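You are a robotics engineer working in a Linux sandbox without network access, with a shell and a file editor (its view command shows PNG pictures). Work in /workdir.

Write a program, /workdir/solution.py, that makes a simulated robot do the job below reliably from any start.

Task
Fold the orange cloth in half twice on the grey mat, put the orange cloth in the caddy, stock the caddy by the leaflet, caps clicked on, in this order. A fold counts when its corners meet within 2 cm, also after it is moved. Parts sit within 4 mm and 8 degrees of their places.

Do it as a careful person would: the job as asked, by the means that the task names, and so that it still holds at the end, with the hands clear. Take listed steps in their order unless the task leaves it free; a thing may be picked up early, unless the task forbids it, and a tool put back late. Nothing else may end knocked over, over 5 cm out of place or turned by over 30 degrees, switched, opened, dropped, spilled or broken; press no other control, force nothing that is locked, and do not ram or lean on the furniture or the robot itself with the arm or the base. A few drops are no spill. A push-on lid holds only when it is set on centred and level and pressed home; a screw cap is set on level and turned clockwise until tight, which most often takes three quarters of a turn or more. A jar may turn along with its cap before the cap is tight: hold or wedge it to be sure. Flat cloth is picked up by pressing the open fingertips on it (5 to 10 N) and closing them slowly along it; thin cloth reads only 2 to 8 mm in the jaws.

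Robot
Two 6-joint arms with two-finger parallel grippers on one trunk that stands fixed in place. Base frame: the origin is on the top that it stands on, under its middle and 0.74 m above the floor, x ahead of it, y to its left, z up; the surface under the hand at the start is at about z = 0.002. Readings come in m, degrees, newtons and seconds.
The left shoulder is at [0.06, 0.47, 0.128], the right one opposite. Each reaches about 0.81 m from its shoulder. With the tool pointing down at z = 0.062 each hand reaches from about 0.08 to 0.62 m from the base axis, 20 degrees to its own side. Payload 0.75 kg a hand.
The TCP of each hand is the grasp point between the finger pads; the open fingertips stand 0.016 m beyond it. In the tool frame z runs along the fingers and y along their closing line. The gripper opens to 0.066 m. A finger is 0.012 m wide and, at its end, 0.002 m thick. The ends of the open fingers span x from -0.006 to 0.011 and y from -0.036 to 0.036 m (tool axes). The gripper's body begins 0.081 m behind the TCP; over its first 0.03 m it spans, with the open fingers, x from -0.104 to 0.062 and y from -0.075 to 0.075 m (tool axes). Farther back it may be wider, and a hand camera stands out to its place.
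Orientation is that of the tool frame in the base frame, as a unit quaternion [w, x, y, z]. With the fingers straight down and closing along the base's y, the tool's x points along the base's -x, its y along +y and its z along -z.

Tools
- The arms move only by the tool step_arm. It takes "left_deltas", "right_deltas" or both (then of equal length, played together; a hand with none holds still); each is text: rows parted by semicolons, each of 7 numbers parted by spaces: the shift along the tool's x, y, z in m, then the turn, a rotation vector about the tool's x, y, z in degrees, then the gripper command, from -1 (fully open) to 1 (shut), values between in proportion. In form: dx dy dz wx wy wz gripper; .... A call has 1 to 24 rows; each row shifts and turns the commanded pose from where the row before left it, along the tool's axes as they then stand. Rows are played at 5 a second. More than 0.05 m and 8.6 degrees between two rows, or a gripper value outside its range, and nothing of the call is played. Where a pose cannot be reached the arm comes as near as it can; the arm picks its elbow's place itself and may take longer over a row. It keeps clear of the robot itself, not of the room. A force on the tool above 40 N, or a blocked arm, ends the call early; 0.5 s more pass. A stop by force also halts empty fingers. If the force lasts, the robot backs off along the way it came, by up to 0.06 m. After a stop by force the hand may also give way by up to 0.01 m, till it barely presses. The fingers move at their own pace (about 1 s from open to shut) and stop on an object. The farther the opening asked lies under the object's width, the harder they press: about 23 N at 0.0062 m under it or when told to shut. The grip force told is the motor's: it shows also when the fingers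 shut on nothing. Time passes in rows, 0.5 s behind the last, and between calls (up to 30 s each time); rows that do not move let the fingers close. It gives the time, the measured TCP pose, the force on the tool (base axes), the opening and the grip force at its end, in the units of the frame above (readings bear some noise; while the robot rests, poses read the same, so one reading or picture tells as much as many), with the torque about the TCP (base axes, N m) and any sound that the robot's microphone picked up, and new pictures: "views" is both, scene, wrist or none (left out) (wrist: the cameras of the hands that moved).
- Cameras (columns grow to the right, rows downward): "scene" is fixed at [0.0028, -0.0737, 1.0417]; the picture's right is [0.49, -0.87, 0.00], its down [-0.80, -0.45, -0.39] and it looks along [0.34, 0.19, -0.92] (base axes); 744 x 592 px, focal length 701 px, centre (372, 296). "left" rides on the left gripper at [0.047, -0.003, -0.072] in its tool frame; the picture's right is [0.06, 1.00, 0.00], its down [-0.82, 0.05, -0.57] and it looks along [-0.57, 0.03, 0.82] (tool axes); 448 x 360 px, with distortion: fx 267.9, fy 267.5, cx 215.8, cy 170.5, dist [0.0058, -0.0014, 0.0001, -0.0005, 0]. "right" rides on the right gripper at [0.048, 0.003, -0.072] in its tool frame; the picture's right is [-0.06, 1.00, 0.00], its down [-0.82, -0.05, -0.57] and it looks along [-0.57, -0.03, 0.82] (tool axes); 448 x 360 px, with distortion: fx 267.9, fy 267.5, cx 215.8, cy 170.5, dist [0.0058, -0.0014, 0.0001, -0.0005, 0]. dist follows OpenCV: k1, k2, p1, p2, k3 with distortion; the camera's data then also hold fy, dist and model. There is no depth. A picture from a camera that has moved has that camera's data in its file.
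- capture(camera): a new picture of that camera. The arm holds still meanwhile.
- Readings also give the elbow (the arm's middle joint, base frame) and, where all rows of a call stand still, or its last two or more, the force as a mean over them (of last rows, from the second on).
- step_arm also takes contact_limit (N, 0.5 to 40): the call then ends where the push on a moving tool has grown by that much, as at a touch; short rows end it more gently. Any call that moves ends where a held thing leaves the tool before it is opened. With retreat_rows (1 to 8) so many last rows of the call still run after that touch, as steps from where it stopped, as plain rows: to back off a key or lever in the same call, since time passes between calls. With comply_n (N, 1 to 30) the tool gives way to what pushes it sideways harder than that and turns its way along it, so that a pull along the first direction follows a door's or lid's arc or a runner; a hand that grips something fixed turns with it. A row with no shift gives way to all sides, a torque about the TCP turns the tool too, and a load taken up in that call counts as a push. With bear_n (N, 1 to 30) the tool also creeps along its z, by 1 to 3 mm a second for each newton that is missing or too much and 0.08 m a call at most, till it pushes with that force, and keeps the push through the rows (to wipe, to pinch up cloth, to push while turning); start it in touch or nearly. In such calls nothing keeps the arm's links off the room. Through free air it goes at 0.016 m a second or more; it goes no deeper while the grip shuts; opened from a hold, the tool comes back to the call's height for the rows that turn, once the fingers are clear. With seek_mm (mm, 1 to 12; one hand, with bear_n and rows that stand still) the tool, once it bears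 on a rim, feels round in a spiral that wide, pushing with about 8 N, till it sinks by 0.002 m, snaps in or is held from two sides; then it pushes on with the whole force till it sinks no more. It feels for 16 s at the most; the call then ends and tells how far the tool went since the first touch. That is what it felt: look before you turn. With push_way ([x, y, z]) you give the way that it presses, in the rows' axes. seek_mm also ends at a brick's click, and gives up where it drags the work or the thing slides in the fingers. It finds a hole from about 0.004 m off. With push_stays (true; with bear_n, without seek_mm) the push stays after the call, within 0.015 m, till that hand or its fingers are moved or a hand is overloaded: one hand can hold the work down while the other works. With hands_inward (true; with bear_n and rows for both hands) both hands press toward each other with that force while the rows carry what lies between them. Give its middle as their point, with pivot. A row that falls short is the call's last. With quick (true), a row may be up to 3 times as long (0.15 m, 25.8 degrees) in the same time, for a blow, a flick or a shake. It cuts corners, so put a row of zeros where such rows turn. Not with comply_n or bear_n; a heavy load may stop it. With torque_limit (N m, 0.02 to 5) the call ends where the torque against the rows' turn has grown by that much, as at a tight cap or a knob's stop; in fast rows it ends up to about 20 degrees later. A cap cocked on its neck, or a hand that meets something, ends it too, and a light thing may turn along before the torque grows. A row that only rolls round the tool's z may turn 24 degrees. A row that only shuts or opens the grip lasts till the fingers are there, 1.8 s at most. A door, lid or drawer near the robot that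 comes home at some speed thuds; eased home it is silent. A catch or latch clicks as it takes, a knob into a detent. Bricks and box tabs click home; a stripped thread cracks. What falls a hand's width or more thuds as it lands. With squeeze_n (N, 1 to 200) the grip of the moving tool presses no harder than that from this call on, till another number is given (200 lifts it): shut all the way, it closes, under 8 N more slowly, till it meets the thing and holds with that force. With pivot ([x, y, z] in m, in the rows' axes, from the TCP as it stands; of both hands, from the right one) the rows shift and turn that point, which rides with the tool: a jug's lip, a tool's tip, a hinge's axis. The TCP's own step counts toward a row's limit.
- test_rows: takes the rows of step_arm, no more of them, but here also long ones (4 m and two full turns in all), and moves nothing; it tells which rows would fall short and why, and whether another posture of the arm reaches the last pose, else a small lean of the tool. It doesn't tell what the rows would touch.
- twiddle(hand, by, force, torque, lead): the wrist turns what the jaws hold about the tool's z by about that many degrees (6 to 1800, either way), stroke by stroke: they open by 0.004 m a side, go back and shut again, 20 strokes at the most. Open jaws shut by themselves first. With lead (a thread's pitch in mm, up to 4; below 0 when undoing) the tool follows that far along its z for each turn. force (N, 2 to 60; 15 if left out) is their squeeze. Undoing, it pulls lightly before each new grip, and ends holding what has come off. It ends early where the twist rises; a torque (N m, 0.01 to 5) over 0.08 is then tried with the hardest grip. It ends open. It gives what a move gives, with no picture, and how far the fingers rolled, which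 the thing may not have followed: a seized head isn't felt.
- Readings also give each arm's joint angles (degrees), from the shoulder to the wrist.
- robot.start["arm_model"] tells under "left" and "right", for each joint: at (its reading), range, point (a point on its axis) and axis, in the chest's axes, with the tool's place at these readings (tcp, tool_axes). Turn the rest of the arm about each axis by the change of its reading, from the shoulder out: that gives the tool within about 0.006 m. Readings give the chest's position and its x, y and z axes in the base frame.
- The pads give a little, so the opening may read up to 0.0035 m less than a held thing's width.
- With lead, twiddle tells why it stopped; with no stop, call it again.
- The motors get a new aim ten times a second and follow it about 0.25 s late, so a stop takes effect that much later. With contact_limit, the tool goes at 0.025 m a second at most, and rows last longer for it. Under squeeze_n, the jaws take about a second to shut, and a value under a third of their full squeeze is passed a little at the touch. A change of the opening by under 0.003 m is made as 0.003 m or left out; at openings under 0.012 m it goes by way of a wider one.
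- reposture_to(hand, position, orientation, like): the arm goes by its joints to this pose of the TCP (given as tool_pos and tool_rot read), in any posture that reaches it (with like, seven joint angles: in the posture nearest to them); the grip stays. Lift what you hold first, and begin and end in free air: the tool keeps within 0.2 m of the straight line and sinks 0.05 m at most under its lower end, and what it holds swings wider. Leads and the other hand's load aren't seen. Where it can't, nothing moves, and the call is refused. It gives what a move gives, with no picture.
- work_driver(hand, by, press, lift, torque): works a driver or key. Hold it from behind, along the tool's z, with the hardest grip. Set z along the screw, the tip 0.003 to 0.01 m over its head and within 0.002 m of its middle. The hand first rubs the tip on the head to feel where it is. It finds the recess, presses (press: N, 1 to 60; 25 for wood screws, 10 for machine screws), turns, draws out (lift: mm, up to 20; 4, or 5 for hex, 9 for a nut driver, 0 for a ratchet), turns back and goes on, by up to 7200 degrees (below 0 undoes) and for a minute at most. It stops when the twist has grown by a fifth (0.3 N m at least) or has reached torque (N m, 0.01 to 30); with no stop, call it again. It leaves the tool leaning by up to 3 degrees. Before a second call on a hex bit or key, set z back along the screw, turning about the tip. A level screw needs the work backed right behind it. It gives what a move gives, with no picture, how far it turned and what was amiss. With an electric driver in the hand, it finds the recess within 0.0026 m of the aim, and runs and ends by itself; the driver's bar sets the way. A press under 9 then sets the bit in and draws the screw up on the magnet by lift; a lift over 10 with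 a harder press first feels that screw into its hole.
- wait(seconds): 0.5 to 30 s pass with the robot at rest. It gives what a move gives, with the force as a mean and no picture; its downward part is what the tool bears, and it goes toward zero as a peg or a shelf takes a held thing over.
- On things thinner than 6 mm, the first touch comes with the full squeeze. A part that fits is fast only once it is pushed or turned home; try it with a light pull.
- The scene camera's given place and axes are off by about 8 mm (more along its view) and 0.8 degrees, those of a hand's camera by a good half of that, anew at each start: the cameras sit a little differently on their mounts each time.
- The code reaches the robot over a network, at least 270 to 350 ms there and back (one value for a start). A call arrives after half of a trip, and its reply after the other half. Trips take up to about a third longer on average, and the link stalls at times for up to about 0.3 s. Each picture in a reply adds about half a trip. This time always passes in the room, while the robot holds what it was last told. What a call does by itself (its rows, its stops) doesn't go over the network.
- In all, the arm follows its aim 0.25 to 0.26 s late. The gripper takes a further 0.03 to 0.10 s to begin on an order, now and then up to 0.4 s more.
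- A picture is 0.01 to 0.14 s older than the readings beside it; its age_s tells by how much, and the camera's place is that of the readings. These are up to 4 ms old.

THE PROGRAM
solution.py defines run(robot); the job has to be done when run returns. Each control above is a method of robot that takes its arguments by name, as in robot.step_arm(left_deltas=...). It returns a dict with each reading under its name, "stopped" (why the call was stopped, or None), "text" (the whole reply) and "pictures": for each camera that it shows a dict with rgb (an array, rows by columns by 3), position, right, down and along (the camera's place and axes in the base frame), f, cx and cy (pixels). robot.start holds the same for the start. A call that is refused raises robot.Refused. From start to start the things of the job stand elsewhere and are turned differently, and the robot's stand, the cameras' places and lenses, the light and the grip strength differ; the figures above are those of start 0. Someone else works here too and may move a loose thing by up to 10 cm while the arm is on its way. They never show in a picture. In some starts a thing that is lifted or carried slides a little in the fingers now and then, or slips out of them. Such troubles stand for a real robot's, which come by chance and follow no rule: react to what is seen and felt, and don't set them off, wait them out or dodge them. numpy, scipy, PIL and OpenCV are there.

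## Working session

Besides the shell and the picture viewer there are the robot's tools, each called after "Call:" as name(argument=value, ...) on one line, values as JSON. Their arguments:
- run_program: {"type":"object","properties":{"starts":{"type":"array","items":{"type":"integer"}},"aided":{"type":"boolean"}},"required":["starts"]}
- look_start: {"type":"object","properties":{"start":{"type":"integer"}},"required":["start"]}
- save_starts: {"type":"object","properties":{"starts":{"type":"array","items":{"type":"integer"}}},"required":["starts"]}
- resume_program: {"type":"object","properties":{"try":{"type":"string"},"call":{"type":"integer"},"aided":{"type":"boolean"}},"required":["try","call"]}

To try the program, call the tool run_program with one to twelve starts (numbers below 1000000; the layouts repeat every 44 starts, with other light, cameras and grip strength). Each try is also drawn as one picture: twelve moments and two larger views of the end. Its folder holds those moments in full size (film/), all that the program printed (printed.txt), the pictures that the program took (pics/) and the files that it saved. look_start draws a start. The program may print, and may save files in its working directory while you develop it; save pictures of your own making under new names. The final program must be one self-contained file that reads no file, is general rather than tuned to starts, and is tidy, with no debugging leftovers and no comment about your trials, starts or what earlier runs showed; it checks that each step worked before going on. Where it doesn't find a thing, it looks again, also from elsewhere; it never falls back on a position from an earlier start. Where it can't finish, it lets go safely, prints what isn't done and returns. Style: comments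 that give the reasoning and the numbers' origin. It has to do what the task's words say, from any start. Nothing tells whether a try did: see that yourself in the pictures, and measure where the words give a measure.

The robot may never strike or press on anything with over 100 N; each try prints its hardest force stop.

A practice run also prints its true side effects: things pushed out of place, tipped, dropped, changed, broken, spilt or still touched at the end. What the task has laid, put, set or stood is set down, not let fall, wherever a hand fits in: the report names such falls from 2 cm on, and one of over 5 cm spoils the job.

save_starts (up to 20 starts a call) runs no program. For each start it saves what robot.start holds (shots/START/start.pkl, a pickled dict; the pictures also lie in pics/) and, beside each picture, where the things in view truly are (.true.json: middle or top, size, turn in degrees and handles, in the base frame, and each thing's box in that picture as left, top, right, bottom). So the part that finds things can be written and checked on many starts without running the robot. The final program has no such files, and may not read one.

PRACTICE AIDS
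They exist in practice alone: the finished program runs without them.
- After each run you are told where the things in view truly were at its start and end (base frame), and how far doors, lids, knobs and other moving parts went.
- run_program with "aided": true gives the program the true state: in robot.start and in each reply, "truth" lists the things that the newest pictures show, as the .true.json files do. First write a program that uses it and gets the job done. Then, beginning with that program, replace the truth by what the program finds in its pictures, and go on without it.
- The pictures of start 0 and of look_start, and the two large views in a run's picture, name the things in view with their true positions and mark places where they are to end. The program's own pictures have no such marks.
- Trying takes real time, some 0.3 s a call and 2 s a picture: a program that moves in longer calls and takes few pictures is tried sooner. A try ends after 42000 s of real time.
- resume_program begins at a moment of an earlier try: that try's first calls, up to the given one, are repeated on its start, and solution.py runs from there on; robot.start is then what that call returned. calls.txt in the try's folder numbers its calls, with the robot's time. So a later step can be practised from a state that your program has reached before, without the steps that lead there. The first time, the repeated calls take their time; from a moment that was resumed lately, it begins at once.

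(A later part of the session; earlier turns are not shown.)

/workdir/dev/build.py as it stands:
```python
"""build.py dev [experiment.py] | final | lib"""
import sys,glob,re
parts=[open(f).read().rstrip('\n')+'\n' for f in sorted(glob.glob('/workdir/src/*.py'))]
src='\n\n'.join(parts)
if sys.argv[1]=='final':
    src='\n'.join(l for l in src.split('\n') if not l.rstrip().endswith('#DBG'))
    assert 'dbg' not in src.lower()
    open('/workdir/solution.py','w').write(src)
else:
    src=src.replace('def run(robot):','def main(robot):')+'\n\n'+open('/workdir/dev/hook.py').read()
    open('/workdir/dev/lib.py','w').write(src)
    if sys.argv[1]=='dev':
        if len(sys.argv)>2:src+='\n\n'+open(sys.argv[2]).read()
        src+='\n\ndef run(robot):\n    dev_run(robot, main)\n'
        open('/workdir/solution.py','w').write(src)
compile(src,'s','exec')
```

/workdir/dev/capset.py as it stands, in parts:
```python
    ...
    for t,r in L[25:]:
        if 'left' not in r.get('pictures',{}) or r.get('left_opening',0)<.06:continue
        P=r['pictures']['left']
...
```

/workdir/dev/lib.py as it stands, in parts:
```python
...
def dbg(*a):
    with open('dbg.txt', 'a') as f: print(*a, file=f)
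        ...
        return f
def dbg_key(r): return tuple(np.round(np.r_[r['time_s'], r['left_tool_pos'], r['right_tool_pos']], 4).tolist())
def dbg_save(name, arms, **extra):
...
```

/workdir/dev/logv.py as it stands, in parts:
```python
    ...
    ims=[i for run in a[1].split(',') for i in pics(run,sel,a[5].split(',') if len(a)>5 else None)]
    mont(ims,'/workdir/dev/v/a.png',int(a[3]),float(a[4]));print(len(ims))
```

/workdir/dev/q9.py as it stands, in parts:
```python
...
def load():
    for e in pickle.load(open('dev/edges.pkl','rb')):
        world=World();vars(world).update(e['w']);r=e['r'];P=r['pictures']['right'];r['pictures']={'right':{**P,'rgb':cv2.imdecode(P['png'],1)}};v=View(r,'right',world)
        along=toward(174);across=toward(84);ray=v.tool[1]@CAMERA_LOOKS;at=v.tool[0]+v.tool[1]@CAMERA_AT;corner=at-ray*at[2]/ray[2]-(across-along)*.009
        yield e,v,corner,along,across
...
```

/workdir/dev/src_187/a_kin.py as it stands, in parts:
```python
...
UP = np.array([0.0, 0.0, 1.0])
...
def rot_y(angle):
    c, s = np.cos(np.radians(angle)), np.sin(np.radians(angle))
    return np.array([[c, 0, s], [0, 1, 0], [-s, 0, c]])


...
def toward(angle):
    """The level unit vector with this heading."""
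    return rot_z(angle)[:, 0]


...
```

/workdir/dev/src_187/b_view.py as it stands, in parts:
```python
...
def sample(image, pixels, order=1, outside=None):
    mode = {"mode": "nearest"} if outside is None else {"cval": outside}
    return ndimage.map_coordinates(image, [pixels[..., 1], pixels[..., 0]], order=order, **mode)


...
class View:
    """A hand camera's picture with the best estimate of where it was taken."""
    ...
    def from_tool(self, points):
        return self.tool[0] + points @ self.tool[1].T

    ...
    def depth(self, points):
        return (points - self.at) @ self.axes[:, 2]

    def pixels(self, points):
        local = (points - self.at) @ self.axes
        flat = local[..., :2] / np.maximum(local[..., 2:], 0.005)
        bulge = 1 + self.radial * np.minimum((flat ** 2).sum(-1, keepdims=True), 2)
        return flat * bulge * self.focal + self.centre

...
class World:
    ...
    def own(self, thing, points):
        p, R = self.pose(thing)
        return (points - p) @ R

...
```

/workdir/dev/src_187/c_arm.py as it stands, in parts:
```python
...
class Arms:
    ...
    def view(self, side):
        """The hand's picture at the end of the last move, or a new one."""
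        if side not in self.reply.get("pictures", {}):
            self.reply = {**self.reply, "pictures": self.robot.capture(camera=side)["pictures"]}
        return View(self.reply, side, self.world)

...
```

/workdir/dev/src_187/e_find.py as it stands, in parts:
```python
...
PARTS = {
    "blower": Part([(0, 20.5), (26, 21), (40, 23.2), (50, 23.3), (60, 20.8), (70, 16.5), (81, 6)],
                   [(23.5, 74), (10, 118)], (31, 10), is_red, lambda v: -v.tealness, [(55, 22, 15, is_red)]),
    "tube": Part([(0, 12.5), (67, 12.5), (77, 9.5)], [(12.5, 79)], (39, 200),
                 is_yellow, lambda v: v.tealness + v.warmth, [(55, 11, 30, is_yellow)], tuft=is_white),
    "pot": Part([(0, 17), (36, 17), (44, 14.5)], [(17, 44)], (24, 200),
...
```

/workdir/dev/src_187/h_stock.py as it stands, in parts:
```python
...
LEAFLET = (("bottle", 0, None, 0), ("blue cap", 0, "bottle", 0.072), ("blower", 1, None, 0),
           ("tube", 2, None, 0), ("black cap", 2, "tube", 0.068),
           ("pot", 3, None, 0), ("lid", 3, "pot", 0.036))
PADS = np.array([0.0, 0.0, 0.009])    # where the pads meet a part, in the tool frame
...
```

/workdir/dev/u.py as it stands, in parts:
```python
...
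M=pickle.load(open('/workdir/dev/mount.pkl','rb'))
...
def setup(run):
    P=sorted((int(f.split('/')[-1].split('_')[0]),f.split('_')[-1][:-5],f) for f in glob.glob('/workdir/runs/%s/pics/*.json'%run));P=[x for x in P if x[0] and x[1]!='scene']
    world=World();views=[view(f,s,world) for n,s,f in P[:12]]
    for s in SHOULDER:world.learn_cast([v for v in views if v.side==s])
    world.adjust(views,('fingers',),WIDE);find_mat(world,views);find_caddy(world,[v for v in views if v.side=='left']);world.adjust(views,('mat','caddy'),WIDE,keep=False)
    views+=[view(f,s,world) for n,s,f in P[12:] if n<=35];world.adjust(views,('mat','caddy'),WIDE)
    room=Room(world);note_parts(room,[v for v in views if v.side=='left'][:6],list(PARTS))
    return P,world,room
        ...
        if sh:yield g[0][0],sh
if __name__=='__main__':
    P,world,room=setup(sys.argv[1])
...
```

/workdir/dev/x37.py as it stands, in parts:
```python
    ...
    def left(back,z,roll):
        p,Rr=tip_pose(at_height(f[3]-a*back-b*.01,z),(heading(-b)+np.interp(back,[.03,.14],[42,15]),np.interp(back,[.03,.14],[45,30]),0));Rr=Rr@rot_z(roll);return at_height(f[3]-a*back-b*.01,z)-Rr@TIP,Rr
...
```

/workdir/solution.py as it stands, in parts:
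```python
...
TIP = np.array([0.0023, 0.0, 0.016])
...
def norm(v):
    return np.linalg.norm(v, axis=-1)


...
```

```bash
cd /workdir && sed -n '/^class View/,/^class World/p' src/b_view.py | grep -v "#DBG$" | cut -c1-170 | head -150; grep -n "class \|def " src/b_view.py src/d_room.py | cut -c1-120
```

```text
class View:
    """A hand camera's picture with the best estimate of where it was taken."""

    def __init__(self, reply, side, world):
        picture = reply["pictures"][side]
        self.side, self.world, self.rgb = side, world, picture["rgb"]
        self.shape = self.rgb.shape[:2]
        self.opening = reply[side + "_opening"]
        p, R = read_pose(reply, side)
        self.joints = inverse(side, p, R)
        axes = np.array([picture["right"], picture["down"], picture["along"]]).T
        self.given_mount = R.T @ (picture["position"] - p), R.T @ axes
        self.given_focal = np.array([picture["f"], picture.get("fy", picture["f"])])
        self.centre = np.array([picture["cx"], picture["cy"]]) - 0.5
        self.radial = picture.get("dist", [0.0])[0]
        self.play = np.zeros(6)     # what the arm's model misses in this one posture
        self.covered = np.zeros(self.shape, bool)   # by parts, which hide the caddy's edges
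        self.smooth = cv2.GaussianBlur(self.rgb.astype(np.float32), (0, 0), 0.7) + 4
        world.mounts.setdefault(side, self.given_mount)
        self.balance()
        self.place()

    def balance(self):
        cast = self.world.casts.get(self.side, np.zeros(2))
        image = self.smooth * np.exp([-cast[0], 0, -cast[1]]).astype(np.float32)
        red, green, blue = np.moveaxis(image, 2, 0)
        level = image.mean(axis=2)
        self.light = np.log(level)
        self.red, self.blue = np.log(red / green), np.log(blue / green)
        # Differences instead of ratios keep a blurred edge in its place.
        self.tealness, self.warmth = (green - red) / level, (red - blue) / level
        wood = (np.abs(self.red - WOOD[0]) < 0.12) & (np.abs(self.blue - WOOD[1]) < 0.15)
        self.table_light = np.median(self.light[wood] if wood.mean() > 0.02 else self.light)

    def place(self):
        """Take up the newest calibration."""
        self.tool = self.world.tool_pose(self.side, self.joints, self.play)
        self.at, self.axes = self.world.camera_pose(self.side, self.tool)
        self.focal = self.given_focal * (1 + self.world.arm(self.side)[FOCAL] / 100)
        mask = np.zeros(self.shape, np.uint8)
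        for sign in (-1, 1):
            near, far, outer, inner = finger_lines(self.opening, sign)
            # The last two corners take in the bulge at the finger's root.
            corners = [near, far, far + inner * 0.085, near + outer * 0.055,
                       near + outer * 0.046 + [0.005, 0, 0], near + outer * 0.046 + [0.005, sign * 0.05, 0],
                       near + outer * 0.07 + [-0.03, sign * 0.05, 0]]
            outline = self.pixels(self.from_tool(np.array(corners)))
            cv2.fillConvexPoly(mask, cv2.convexHull(np.round(outline).astype(np.int32)), 1)
        self.free = ~grow(mask, 3)

    def from_tool(self, points):
        return self.tool[0] + points @ self.tool[1].T

    def for_arm(self, point):
        """Where the arm has to aim, from about this posture, to meet a point seen here."""
        p, R = self.world.tool_pose(self.side, self.joints)
        return p + R @ ((point - self.tool[0]) @ self.tool[1])

    def depth(self, points):
        return (points - self.at) @ self.axes[:, 2]

    def pixels(self, points):
        local = (points - self.at) @ self.axes
        flat = local[..., :2] / np.maximum(local[..., 2:], 0.005)
        bulge = 1 + self.radial * np.minimum((flat ** 2).sum(-1, keepdims=True), 2)
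        return flat * bulge * self.focal + self.centre

    def rays(self, pixels):
        flat = (np.asarray(pixels, float) - self.centre) / self.focal
        flat = flat / (1 + self.radial * (flat ** 2).sum(-1, keepdims=True))
        return np.concatenate([flat, np.ones_like(flat[..., :1])], axis=-1) @ self.axes.T

    def on_plane(self, pixels, z):
        rays = self.rays(pixels)
        return self.at + rays * (z - self.at[2]) / np.minimum(rays[..., 2:], -1e-3)

    def sees(self, points):
        return (sample(self.free, self.pixels(points), 0, False) > 0) & (self.depth(points) > 0.02)

    def find_edges(self, points, along, outward, image, span, least, free=None):
        """Search across predicted edges for where the image falls most steeply going outward.

        Gives the indices of the points with such a fall, its pixels and the pixel normals.
        """
        start = self.pixels(points)
        tangent = unit(self.pixels(points + along * 1e-3) - start)
        normal = tangent[:, ::-1] * [1, -1]
        normal *= np.sign(((self.pixels(points + outward * 1e-3) - start) * normal).sum(1))[:, None]
        steps = np.arange(-span - 2, span + 2.1, 0.5)
        line = start[:, None] + steps[None, :, None] * normal[:, None]
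        profile = np.mean([sample(image, line + k * tangent[:, None]) for k in (-1.5, 0, 1.5)], 0)
        steps, fall = steps[2:-2], profile[:, :-4] - profile[:, 4:]
        fall = fall * sample(self.free if free is None else free, line[:, 2:-2], 0, False)
        peak = np.argmax(fall * (1 - 0.3 * np.abs(steps) / span), 1).clip(1, len(steps) - 2)
        before, top, after = (fall[np.arange(len(points)), peak + k] for k in (-1, 0, 1))
        shift = 0.25 * (before - after) / np.minimum(before - 2 * top + after, -1e-6)
        found = start + (steps[peak] + shift.clip(-0.5, 0.5))[:, None] * normal
        good = np.flatnonzero((top > least) & (before > 0) & (after > 0) & (self.depth(points) > 0.02))
        return good, found[good], normal[good]

    def slopes(self, points, normals):
        """How far the points' pixels move along the normals for a m of their own motion."""
        local = (points - self.at) @ self.axes
        scaled = normals * self.focal / local[:, 2:]
        along = -(scaled * local[:, :2]).sum(1, keepdims=True) / local[:, 2:]
        return np.hstack([scaled, along]) @ self.axes.T

    def teal(self):
        return (self.red < -0.3) & (self.blue > -0.42) & (self.blue < 0.1 - 0.1 * self.red)

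    def grey(self):
        return (np.abs(self.red) < 0.15) & (np.abs(self.blue) < 0.25)

    def orange(self):
        return (self.red > 0.2 - 0.36 * self.blue) & (self.blue < -0.2) & (self.red < -1.5 * self.blue)


def moved(pose, change):
    """A pose shifted by change[:3] (mm) and turned by change[3:] about its own origin."""
    return pose[0] + change[:3] * 1e-3, rot(change[3:]) @ pose[1]


def difference(pose, other):
    return np.r_[(pose[0] - other[0]) * 1e3, rotvec(pose[1] @ other[1].T)]


# What is unknown about an arm, with its likely size (mm, degrees, degrees per N m, per cent).
# The tool is some mm and 2 to 6 degrees off its reading and the camera about 5 mm and 0.4 degrees
# off its given mount; these terms explain that to about 1 mm and 0.15 degrees, the PLAY.
ZEROS, SAG, STAND, MOUNT, FOCAL = slice(0, 6), slice(6, 12), slice(12, 18), slice(18, 24), 24
ARM_SPREAD = np.r_[1.5, 1, 1.2, 2.5, 2.5, 2, 0.01, 0.04, 0.4, 0.7, 0.7, 2,
                   6, 3, 3, 0.25, 0.25, 0.01, 4, 4, 4, 0.25, 0.25, 0.25, 0.5]
PLAY = np.r_[0.8, 0.8, 0.8, 0.15, 0.15, 0.15]
# The caddy may rest with one end on the mat, hence its leeway in height and tilt.
THING_SPREAD = {"mat": np.r_[30, 30, 0.05, 0.01, 0.01, 6], "caddy": np.r_[30, 30, 0.6, 0.15, 0.15, 8]}
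NUDGE = np.r_[3, 3, 0.05, 0.01, 0.01, 1.5]     # it slides easily, so every fit allows for this much
SLOTS = {"left": slice(0, 25), "right": slice(25, 50), "mat": slice(50, 56), "caddy": slice(56, 62)}


class World:
src/b_view.py:22:class Edges:
src/b_view.py:25:    def __init__(self, rows):
src/b_view.py:29:def box_edges(low, high, spacing=0.009):
src/b_view.py:48:def finger_lines(opening, sign):
src/b_view.py:55:def finger_edges(opening):
src/b_view.py:66:def read_pose(reply, side):
src/b_view.py:71:def sample(image, pixels, order=1, outside=None):
src/b_view.py:76:def blobs(mask, least):
src/b_view.py:83:def grow(mask, pixels):
src/b_view.py:89:class View:
src/b_view.py:92:    def __init__(self, reply, side, world):
src/b_view.py:111:    def balance(self):
src/b_view.py:123:    def place(self):
src/b_view.py:139:    def from_tool(self, points):
src/b_view.py:142:    def for_arm(self, point):
src/b_view.py:147:    def depth(self, points):
src/b_view.py:150:    def pixels(self, points):
src/b_view.py:156:    def rays(self, pixels):
src/b_view.py:161:    def on_plane(self, pixels, z):
src/b_view.py:165:    def sees(self, points):
src/b_view.py:168:    def find_edges(self, points, along, outward, image, span, least, free=None):
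src/b_view.py:189:    def slopes(self, points, normals):
src/b_view.py:196:    def teal(self):
src/b_view.py:199:    def grey(self):
src/b_view.py:202:    def orange(self):
src/b_view.py:206:def moved(pose, change):
src/b_view.py:211:def difference(pose, other):
src/b_view.py:228:class World:
src/b_view.py:231:    def __init__(self):
src/b_view.py:236:    def arm(self, side):
src/b_view.py:239:    def pose(self, thing):
src/b_view.py:242:    def point(self, thing, own):
src/b_view.py:246:    def own(self, thing, points):
src/b_view.py:250:    def put(self, thing, x, y, yaw):
src/b_view.py:258:    def tool_pose(self, side, joints, play=np.zeros(6), errors=None):
src/b_view.py:265:    def joints_for(self, side, pose):
src/b_view.py:272:    def camera_pose(self, side, tool, errors=None):
src/b_view.py:277:    def learn_cast(self, views):
src/b_view.py:289:    def sightings(self, view, thing, span):
src/b_view.py:319:    def adjust(self, views, things, spans, keep=True):
src/b_view.py:346:    def equations(self, view, things, span):
src/b_view.py:359:        def rigid(slopes, arms):
src/b_view.py:380:    def support(self, views, thing):
src/b_view.py:385:    def copy(self):
src/b_view.py:388:    def restore(self, saved, views=()):
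src/b_view.py:395:class Map:
src/b_view.py:398:    def __init__(self, low, high, cell):
src/b_view.py:402:    def points(self, z):
src/b_view.py:406:    def to_table(self, cells, z):
src/b_view.py:410:    def to_cells(self, points):
src/b_view.py:413:    def warp(self, view, image, z):
src/b_view.py:422:def find_rectangle(views, colour, half, z):
src/b_view.py:448:def caddy_in_place(world, views, spans=WIDE[2:]):
src/b_view.py:460:def settle_heading(world, views, things, rough, quarters):
src/b_view.py:479:def find_mat(world, views):
src/b_view.py:485:def find_caddy(world, views):
src/d_room.py:6:def box_points(low, high, spacing=0.014):
src/d_room.py:12:def box_distance(points, low, high):
src/d_room.py:17:def post_distance(points, foot, radius, height):
src/d_room.py:35:def finger_points(opening):
src/d_room.py:45:def forearm_points(side, pose):
src/d_room.py:50:def hands_gap(poses):
src/d_room.py:61:class Room:
src/d_room.py:64:    def __init__(self, world):
src/d_room.py:69:    def parts(self):
src/d_room.py:72:    def trust(self, name, place):
src/d_room.py:76:    def on_table(self, p):
src/d_room.py:83:    def distance(self, points, skip=()):
src/d_room.py:100:    def clearance(self, pose, opening, skip=()):
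src/d_room.py:107:def tip_pose(tip, angles):
src/d_room.py:113:def strain(side, pose):
src/d_room.py:118:def wrist_roll(side, place):
src/d_room.py:122:def stances(room, side, choices, opening, rises=(0,), skip=(), most=30):
src/d_room.py:136:def good_stances(room, choices, opening, rises=(0,)):
src/d_room.py:153:def best_stance(room, choices, opening, rises=(0,)):
src/d_room.py:157:def drawn_in(side, pose, elbow=32):
src/d_room.py:165:def aloft(side, pose):
src/d_room.py:173:def travel(arms, goals, look=False):
src/d_room.py:175:    def routes(ends):
src/d_room.py:178:    def roomy(ends):
```

```bash
cd /workdir && ls -d runs/*/ | sed 's/runs\///;s/_start.*//' | sort -n | uniq -c | tail -n 14 | tr '\n' ' '; du -sh runs; cat > dev/w1.py <<'E'
import sys;sys.path.insert(0,'/workdir/dev')
from u import *
import os
out={}
for d in sorted(glob.glob('/workdir/runs/18[0-7]_start*'))+sorted(glob.glob('/workdir/runs/17[0-9]_start*')):
    run=d.split('/')[-1]
    if os.path.exists(d+'/dbg.txt') or not os.path.exists(d+'/pics') or len(glob.glob(d+'/pics/*left.png'))<60: continue
    try:P,world,room=setup(run)
    except Exception as e: print(run,e);continue
    L=[(n,f) for n,s,f in P if s=='left' and n>120]
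    zs=[]
    for n,f in L:
        j=json.load(open(f));A=np.array([j['right'],j['down'],j['along']]).T;R=A@M['left'][1].T;p=j['position']-R@M['left'][0]
        zs.append((n,f,p+R@TIP,R))
    grips=[]
    for k,(n,f,t,R) in enumerate(zs[:-3]):
        if t[2]<.06 and R[2,2]<-.97 and zs[k+1][2][2]>.12 and zs[k+1][0]<=n+3 and norm((zs[k-1][2]-t)[:2])<.03 and zs[k-2][2][2]>.15: grips.append(k)
    print(run,[(zs[k][0],int(zs[k][2][2]*1e3)) for k in grips],flush=True)
    out[run]=(world,[[zs[k+i][1] for i in range(4)] for k in grips])
pickle.dump(out,open('/workdir/dev/carries.pkl','wb'))
E
python dev/build.py lib >/dev/null; cp dev/final_187.py solution.py; timeout 500 python dev/w1.py
```

```text
      1 174       1 175      12 176      12 177       1 178       1 179       1 180       1 181       1 182       1 183      12 184      10 185       4 186      10 187 11G	runs
185_start32 [(982, 39), (997, 6), (1021, 30), (1036, 37), (1052, 3), (1091, 24), (1108, 3)]
185_start33 [(316, 36), (332, 7), (361, 28), (376, 36), (394, 1), (423, 20), (443, 3)]
185_start34 [(332, 41), (348, 7), (386, 28), (401, 40), (418, 3), (447, 22), (463, 4)]
185_start35 [(275, 37), (291, 7), (312, 30), (328, 39), (346, 3), (386, 23), (402, 3)]
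185_start36 [(273, 40), (289, 5), (310, 31), (330, 39), (347, 3), (375, 23), (391, 3)]
185_start37 [(284, 40), (304, 7), (333, 29), (349, 36), (367, 3), (393, 21), (408, 0)]
185_start38 [(274, 36), (290, 7), (319, 28), (335, 36), (376, 4), (397, 21), (413, 1)]
185_start39 [(257, 33), (273, 0), (308, 23), (324, 31), (346, 0), (383, 16), (403, 0)]
185_start40 []
185_start41 [(965, 41), (980, 7), (1004, 30), (1019, 39), (1040, 3), (1065, 23), (1080, 2)]
187_start308 [(281, 40)]
187_start309 [(238, 39), (254, 6), (280, 30), (296, 38), (312, 3), (337, 23), (352, 2)]
187_start310 [(261, 38), (277, 6), (302, 29), (318, 38), (334, 3), (360, 22), (376, 1)]
187_start311 [(265, 40), (281, 8), (303, 30), (319, 38), (351, 4), (373, 22), (389, 2)]
187_start312 [(261, 40), (277, 7), (302, 29), (318, 36), (335, 4), (378, 22), (452, 23), (468, 2)]
187_start313 [(240, 37), (256, 5), (278, 27), (294, 38), (312, 2), (341, 19), (357, 1)]
187_start314 [(283, 38), (299, 2), (331, 26), (347, 36), (366, 1), (387, 22), (407, 0)]
187_start315 [(299, 39), (316, 6), (348, 27), (364, 36), (386, 3), (426, 23), (442, 3)]
187_start42 [(260, 39), (276, 6), (297, 28), (313, 39), (335, 2), (375, 23), (390, 1)]
187_start43 [(262, 37), (278, 5), (315, 27), (331, 35), (348, 3), (386, 19), (402, 2)]
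```

```bash
cd /workdir && cat > dev/w2.py <<'E'
import sys,time;sys.path.insert(0,'/workdir/dev')
from u import *
C=pickle.load(open('/workdir/dev/carries.pkl','rb'))
NAMES=[s[0] for s in LEAFLET]
def vw(f,world,op):
    j=json.load(open(f));A=np.array([j['right'],j['down'],j['along']]).T;R=Rotation.from_matrix(A@M['left'][1].T);p=j['position']-R.as_matrix()@M['left'][0]
    return View({'pictures':{'left':{**j,'rgb':cv2.imread(f[:-5]+'.png')[...,::-1]}},'left_opening':op,'left_tool_pos':p,'left_tool_rot':np.roll(R.as_quat(),1)},'left',world)
def cases():
    for run,(world,G) in C.items():
        names=NAMES if len(G)<=7 else NAMES[:6]+NAMES[5:]
        for name,fs in zip(names,G):
            if not PARTS[name].is_cap: yield run,name,world,fs
if __name__=='__main__':
    want=sys.argv[1];ims=[]
    for run,name,world,fs in cases():
        if name!=want: continue
        t=[cv2.imread(f[:-5]+'.png')[0:290,140:300] for f in (fs[0],fs[2])]
        im=np.hstack(t);cv2.putText(im,run[9:],(4,18),0,.6,(255,255,255),2);ims.append(im)
    while len(ims)%5: ims.append(ims[0]*0)
    cv2.imwrite('/workdir/dev/v/a.png',np.vstack([np.hstack(ims[i:i+5]) for i in range(0,len(ims),5)]))
E
python dev/w2.py bottle; cp dev/v/a.png dev/v/c.png; python dev/w2.py pot
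python - <<'E'
import glob,cv2,numpy as np
rows=[]
for s,lims in ((311,(303,319,351,373)),(43,(315,331,348,386))):
    f=sorted(glob.glob(f'/workdir/runs/187_start{s}/pics/*_left.png'))
    n=[int(p.split('/')[-1][:3]) for p in f]
    rows.append(np.hstack([cv2.imread(f[n.index(l)+1]) for l in lims]))
cv2.imwrite('/workdir/dev/v/b.png',cv2.resize(np.vstack(rows),None,fx=.8,fy=.8))
E
```

```text
(no output)
```

View /workdir/dev/v/c.png

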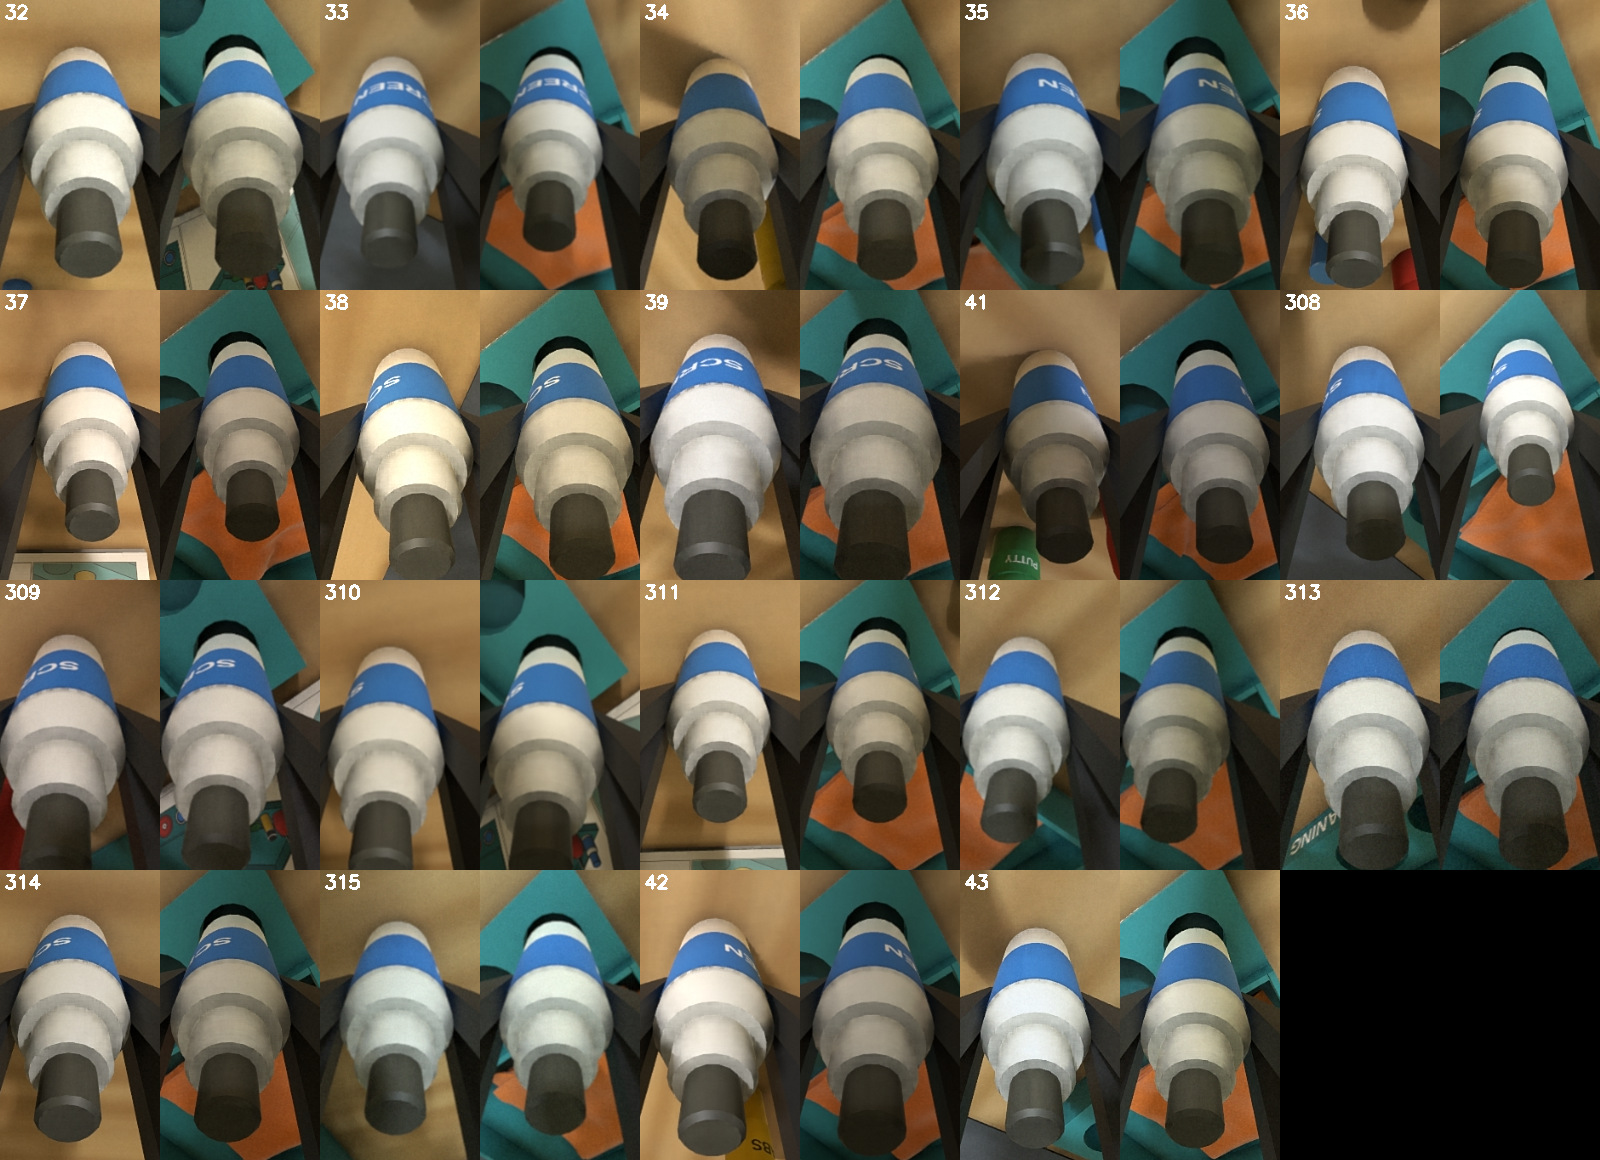

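View /workdir/dev/v/a.png

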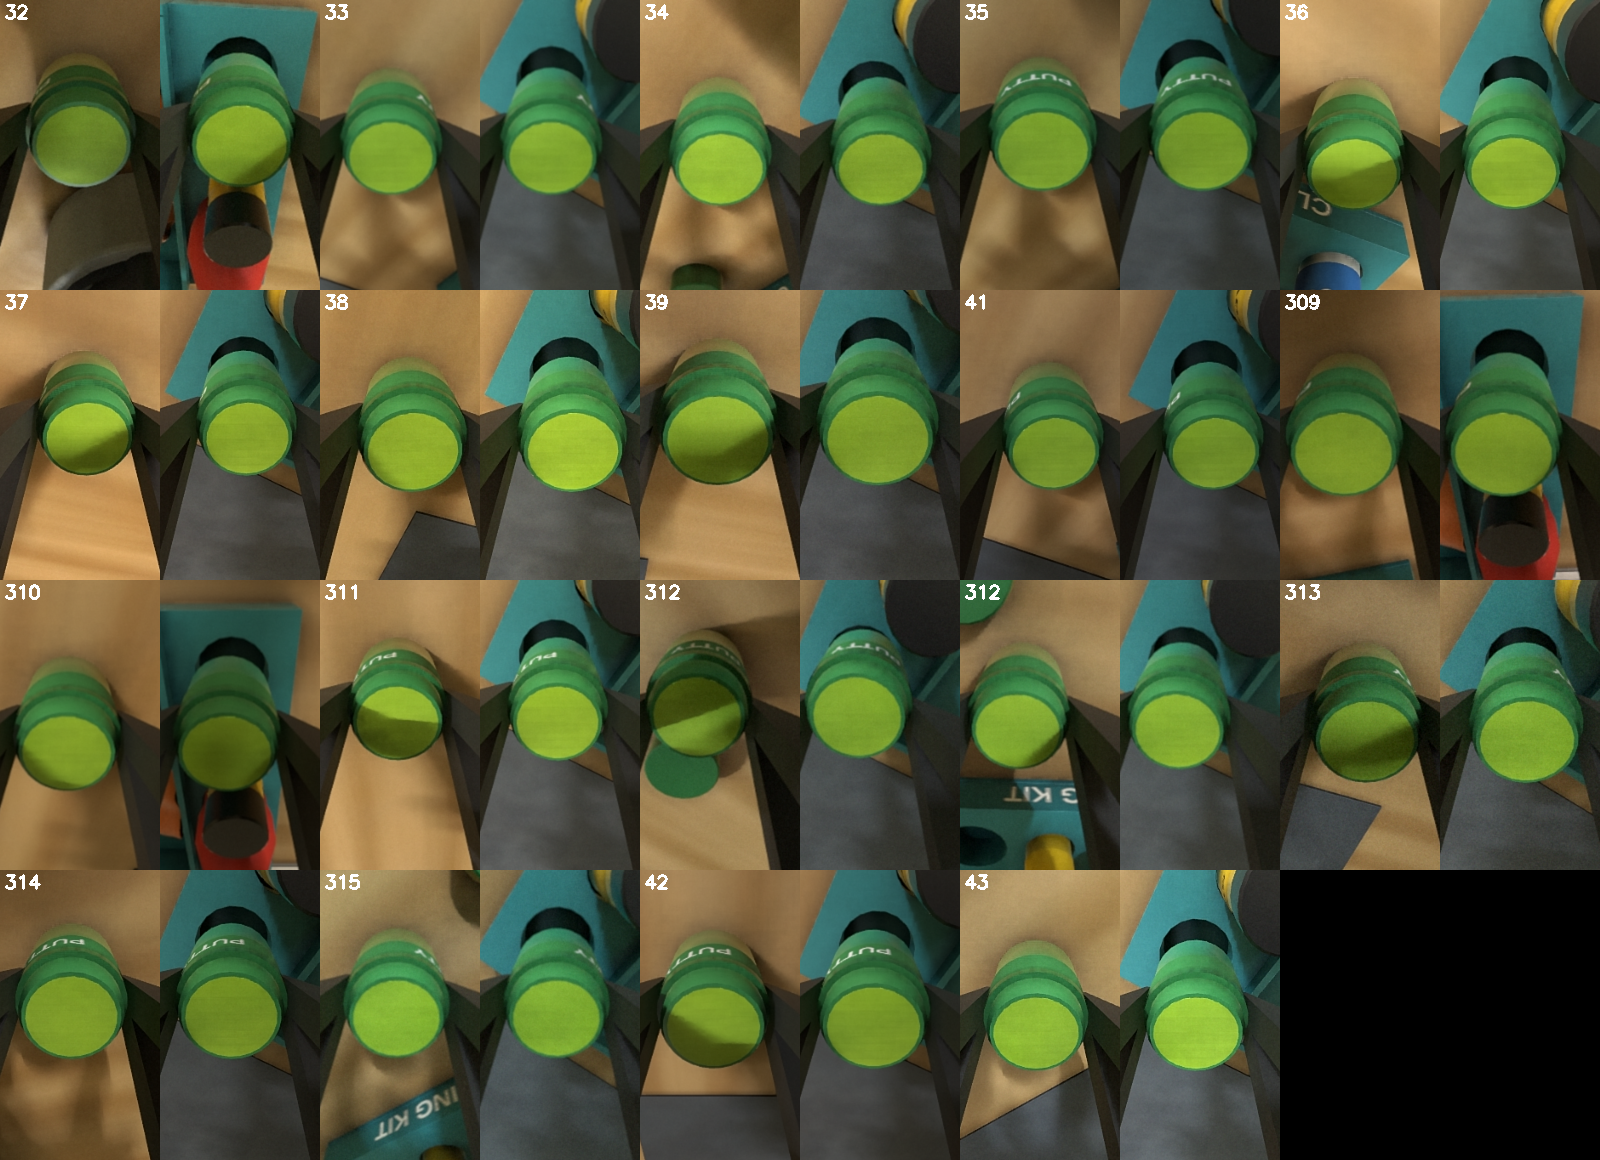

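View /workdir/dev/v/b.png

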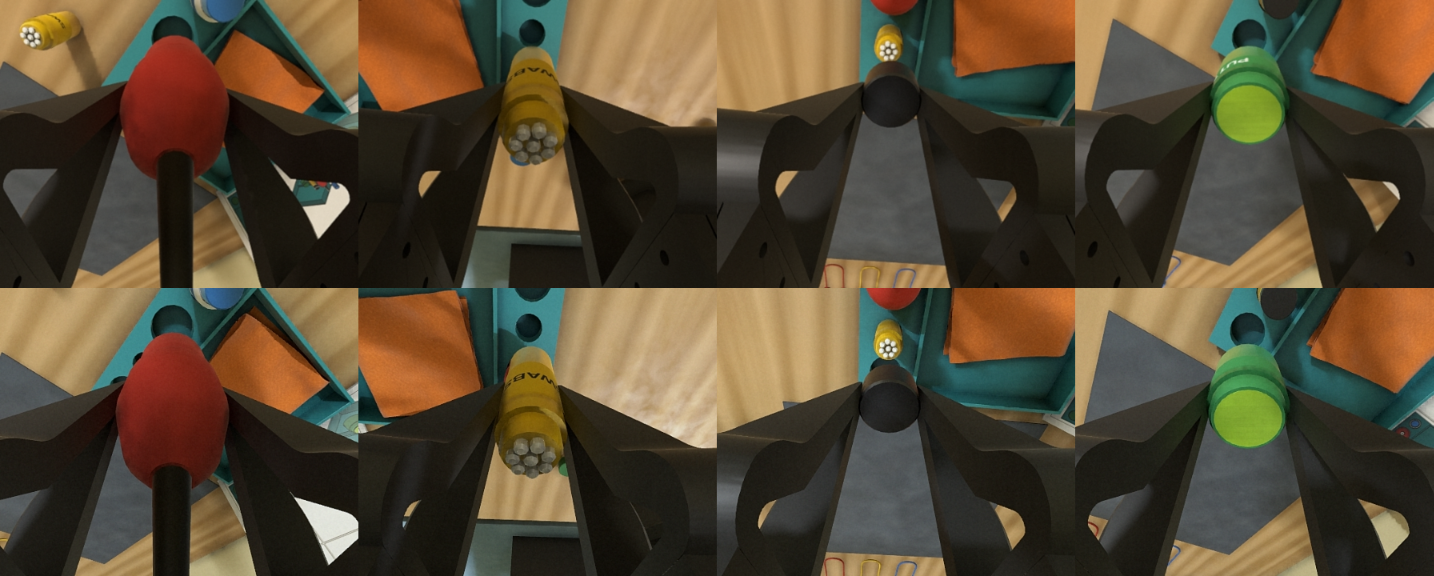

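```bash
cd /workdir && grep -n "^TIP\|^SAFE_Z\|^SOCKET" src/*.py; cat > dev/w3.py <<'E'
import sys,time;sys.path.insert(0,'/workdir/dev')
from w2 import *
FLIP=np.diag([1.,-1,-1])
def relief(view):
    im=np.log(view.smooth)
    g=np.sqrt(sum(cv2.Sobel(im,-1,*d)**2 for d in((1,0),(0,1))).sum(2))/8
    return cv2.GaussianBlur(np.minimum(g,.15),(0,0),1.2)
def skin(part,view,own):
    prof=np.vstack([part.profile,[[part.profile[-1,0],0]]])
    t=np.r_[0,np.cumsum(norm(np.diff(prof,axis=0)))];s=np.arange(-.0,t[-1],.001)
    z,r=np.interp(s,t,prof[:,0]),np.interp(s,t,prof[:,1])+.001
    pts=np.array([toward(a)*rr+UP*zz for zz,rr in zip(z,r) for a in range(0,360,4)])@own[1].T+own[0]
    W=view.from_tool(pts);o=np.argsort(view.depth(W));px=view.pixels(W[o])
    first=np.unique(np.round(px/3),axis=0,return_index=True)[1]
    pts=pts[o][first]
    return pts
def est(part,v0,v1,own):
    pts=skin(part,v0,own);a=sample(relief(v0),v0.pixels(v0.from_tool(pts)));G=relief(v1)
    best=[]
    for sw in range(-24,25,2):
        for sl in np.arange(-.004,.0221,.001):
            q=PADS+(pts+[0,0,sl]-PADS)@rot_y(sw).T
            best.append((np.corrcoef(a,sample(G,v1.pixels(v1.from_tool(q))))[0,1],sl*1e3,sw))
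    z=[b for b in best if abs(b[1])<.1 and b[2]==0][0]
    return max(best),z[0]
if __name__=='__main__':
    R={}
    for run,name,world,fs in cases():
        part=PARTS[name];op=2*part.radius-.002;v=[vw(f,world,op) for f in fs]
        p,Rm=v[0].tool;own=np.array([0.0,0,p[2]]),FLIP
        if run=='187_start308': v+=[vw('/workdir/runs/%s/pics/%d_left.json'%(run,n),world,op) for n in(305,306,307,308)]
        r=[est(part,v[0],x,own) for x in v[1:]]
        R.setdefault(name,[]).append(run[9:]+':'+' '.join('%d/%d(%.0f,%.0f)'%(round(b[1]),b[2],b[0]*100,z*100) for b,z in r))
    for n in R: print(n);print('\n'.join(R[n]))
E
time python dev/w3.py
```

```text
src/a_kin.py:37:TIP = np.array([0.0023, 0.0, 0.016])
src/b_view.py:13:SOCKETS = np.array([[x, -0.094, 0.024] for x in (-0.07025, -0.01925, 0.02875, 0.07075)])
src/b_view.py:14:SOCKET_RADII = (0.0165, 0.0215, 0.013, 0.0175)
src/b_view.py:15:SOCKET_DEPTH = 0.02
src/c_arm.py:9:SAFE_Z = 0.19       # the fingertips then clear the tallest part, 0.118, with a cap in them
bottle
32:0/0(81,81) 0/0(84,84) 1/0(79,77)
33:4/0(81,40) 4/0(83,43) 4/0(84,45)
34:0/0(88,88) 0/0(88,88) 0/0(88,88)
35:0/0(86,86) 0/0(87,87) 0/0(87,87)
36:0/0(84,84) 0/0(86,86) 0/0(89,89)
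37:0/0(77,77) 0/0(83,83) 0/0(83,83)
38:0/0(79,79) 0/0(86,86) 0/0(86,86)
39:0/0(83,83) 0/0(91,91) 0/0(91,91)
41:0/0(86,86) 0/0(87,87) 0/0(87,87)
308:16/0(77,13) 16/0(77,11) 16/0(73,13) 14/6(75,7) 14/6(73,10) 13/8(66,10) 13/10(61,9)
309:2/0(87,60) 2/0(85,62) 2/0(87,64)
310:0/0(89,89) 0/0(86,86) 0/0(89,89)
311:0/0(82,82) 0/0(83,83) 0/0(83,83)
312:0/0(89,89) 0/0(90,90) 0/0(90,90)
313:0/0(92,92) 0/0(88,88) 0/0(89,89)
314:0/0(81,81) 0/0(85,85) 0/0(84,84)
315:0/0(87,87) 0/0(89,89) 0/0(89,89)
42:0/0(78,78) 0/0(82,82) 0/0(82,82)
43:0/0(85,85) 0/0(87,87) 0/0(88,88)
blower
32:0/0(79,79) 0/0(78,78) 0/0(77,77)
33:0/0(88,88) 0/0(87,87) 0/0(86,86)
34:2/2(83,82) 1/2(87,87) 0/0(87,87)
35:0/0(82,82) 0/0(82,82) 0/0(81,81)
36:0/0(86,86) 0/0(81,81) 0/0(81,81)
37:0/0(84,84) 0/0(82,82) 0/0(82,82)
38:4/0(77,60) 4/0(73,55) 4/0(75,57)
39:0/0(81,81) 0/0(78,78) 0/0(78,78)
41:0/0(88,88) 0/0(86,86) 0/0(87,87)
309:0/0(81,81) 0/0(80,80) 0/0(82,82)
310:5/2(84,53) 5/2(86,59) 5/2(85,58)
311:0/0(91,91) 0/0(91,91) 0/0(92,92)
312:0/0(82,82) 0/0(83,83) 0/0(82,82)
313:0/0(90,90) 0/0(88,88) 0/0(88,88)
314:0/0(83,83) 0/0(79,79) 0/0(78,78)
315:0/0(81,81) 0/0(82,82) 0/0(82,82)
42:0/0(87,87) 0/0(85,85) 0/0(85,85)
43:0/0(82,82) 0/0(84,84) 0/0(84,84)
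tube
32:3/0(72,32) 3/0(67,33) 3/0(75,33)
33:4/0(84,52) 4/0(81,62) 3/0(81,59)
34:1/0(83,70) 1/0(76,67) 1/0(80,71)
35:0/0(75,75) 0/0(74,74) 0/0(77,77)
36:0/0(85,85) 0/0(81,81) 0/0(82,82)
37:0/0(82,82) 0/0(86,86) 0/0(87,87)
38:0/0(81,81) 0/0(81,81) 0/0(82,82)
39:0/0(78,78) 0/0(83,83) 0/0(83,83)
41:0/0(85,85) 0/0(85,85) 0/0(85,85)
309:0/0(90,90) 0/0(92,92) 0/0(91,91)
310:0/0(84,84) 0/0(81,81) 0/0(83,83)
311:0/0(82,82) 0/0(79,79) 0/0(82,82)
312:0/0(78,78) 0/0(76,76) 0/0(78,78)
313:0/0(76,76) 0/0(70,70) 0/0(76,76)
314:0/0(75,75) 0/0(70,70) 0/0(73,73)
315:0/0(79,79) 0/0(75,75) 0/0(77,77)
42:0/0(84,84) 0/0(83,83) 0/0(84,84)
43:0/0(81,81) 0/0(82,82) 0/0(81,81)
pot
32:0/0(87,87) 0/0(80,80) 0/0(78,78)
33:0/0(94,94) 0/0(93,93) 0/0(92,92)
34:0/0(90,90) 0/0(87,87) 0/0(86,86)
35:0/0(95,95) 0/0(94,94) -1/-2(93,93)
36:1/0(78,74) 0/-2(76,74) 0/-2(77,74)
37:0/0(81,81) 0/0(78,78) -1/-2(77,76)
38:0/0(93,93) 0/0(91,91) 0/0(90,90)
39:0/0(82,82) 0/0(78,78) 0/0(75,75)
41:0/0(94,94) 0/0(92,92) -1/-2(91,91)
309:0/0(91,91) 0/0(88,88) 0/0(88,88)
310:0/0(78,78) -1/-2(76,76) -1/-2(77,76)
311:-1/-2(82,81) -1/-2(79,77) -1/-2(76,73)
312:0/0(81,81) 0/0(72,72) 0/0(62,62)
312:0/0(83,83) 0/0(79,79) 0/0(78,78)
313:-1/-2(68,66) -1/-2(66,62) -1/-2(65,61)
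314:0/0(94,94) 0/0(91,91) 0/0(91,91)
315:0/0(93,93) 0/0(91,91) -1/-2(90,90)
42:0/0(83,83) -1/-2(82,81) -1/-2(81,80)
43:0/0(95,95) 0/0(91,91) 0/0(91,91)
real	0m50.475s
user	0m49.889s
sys	0m0.334s
```

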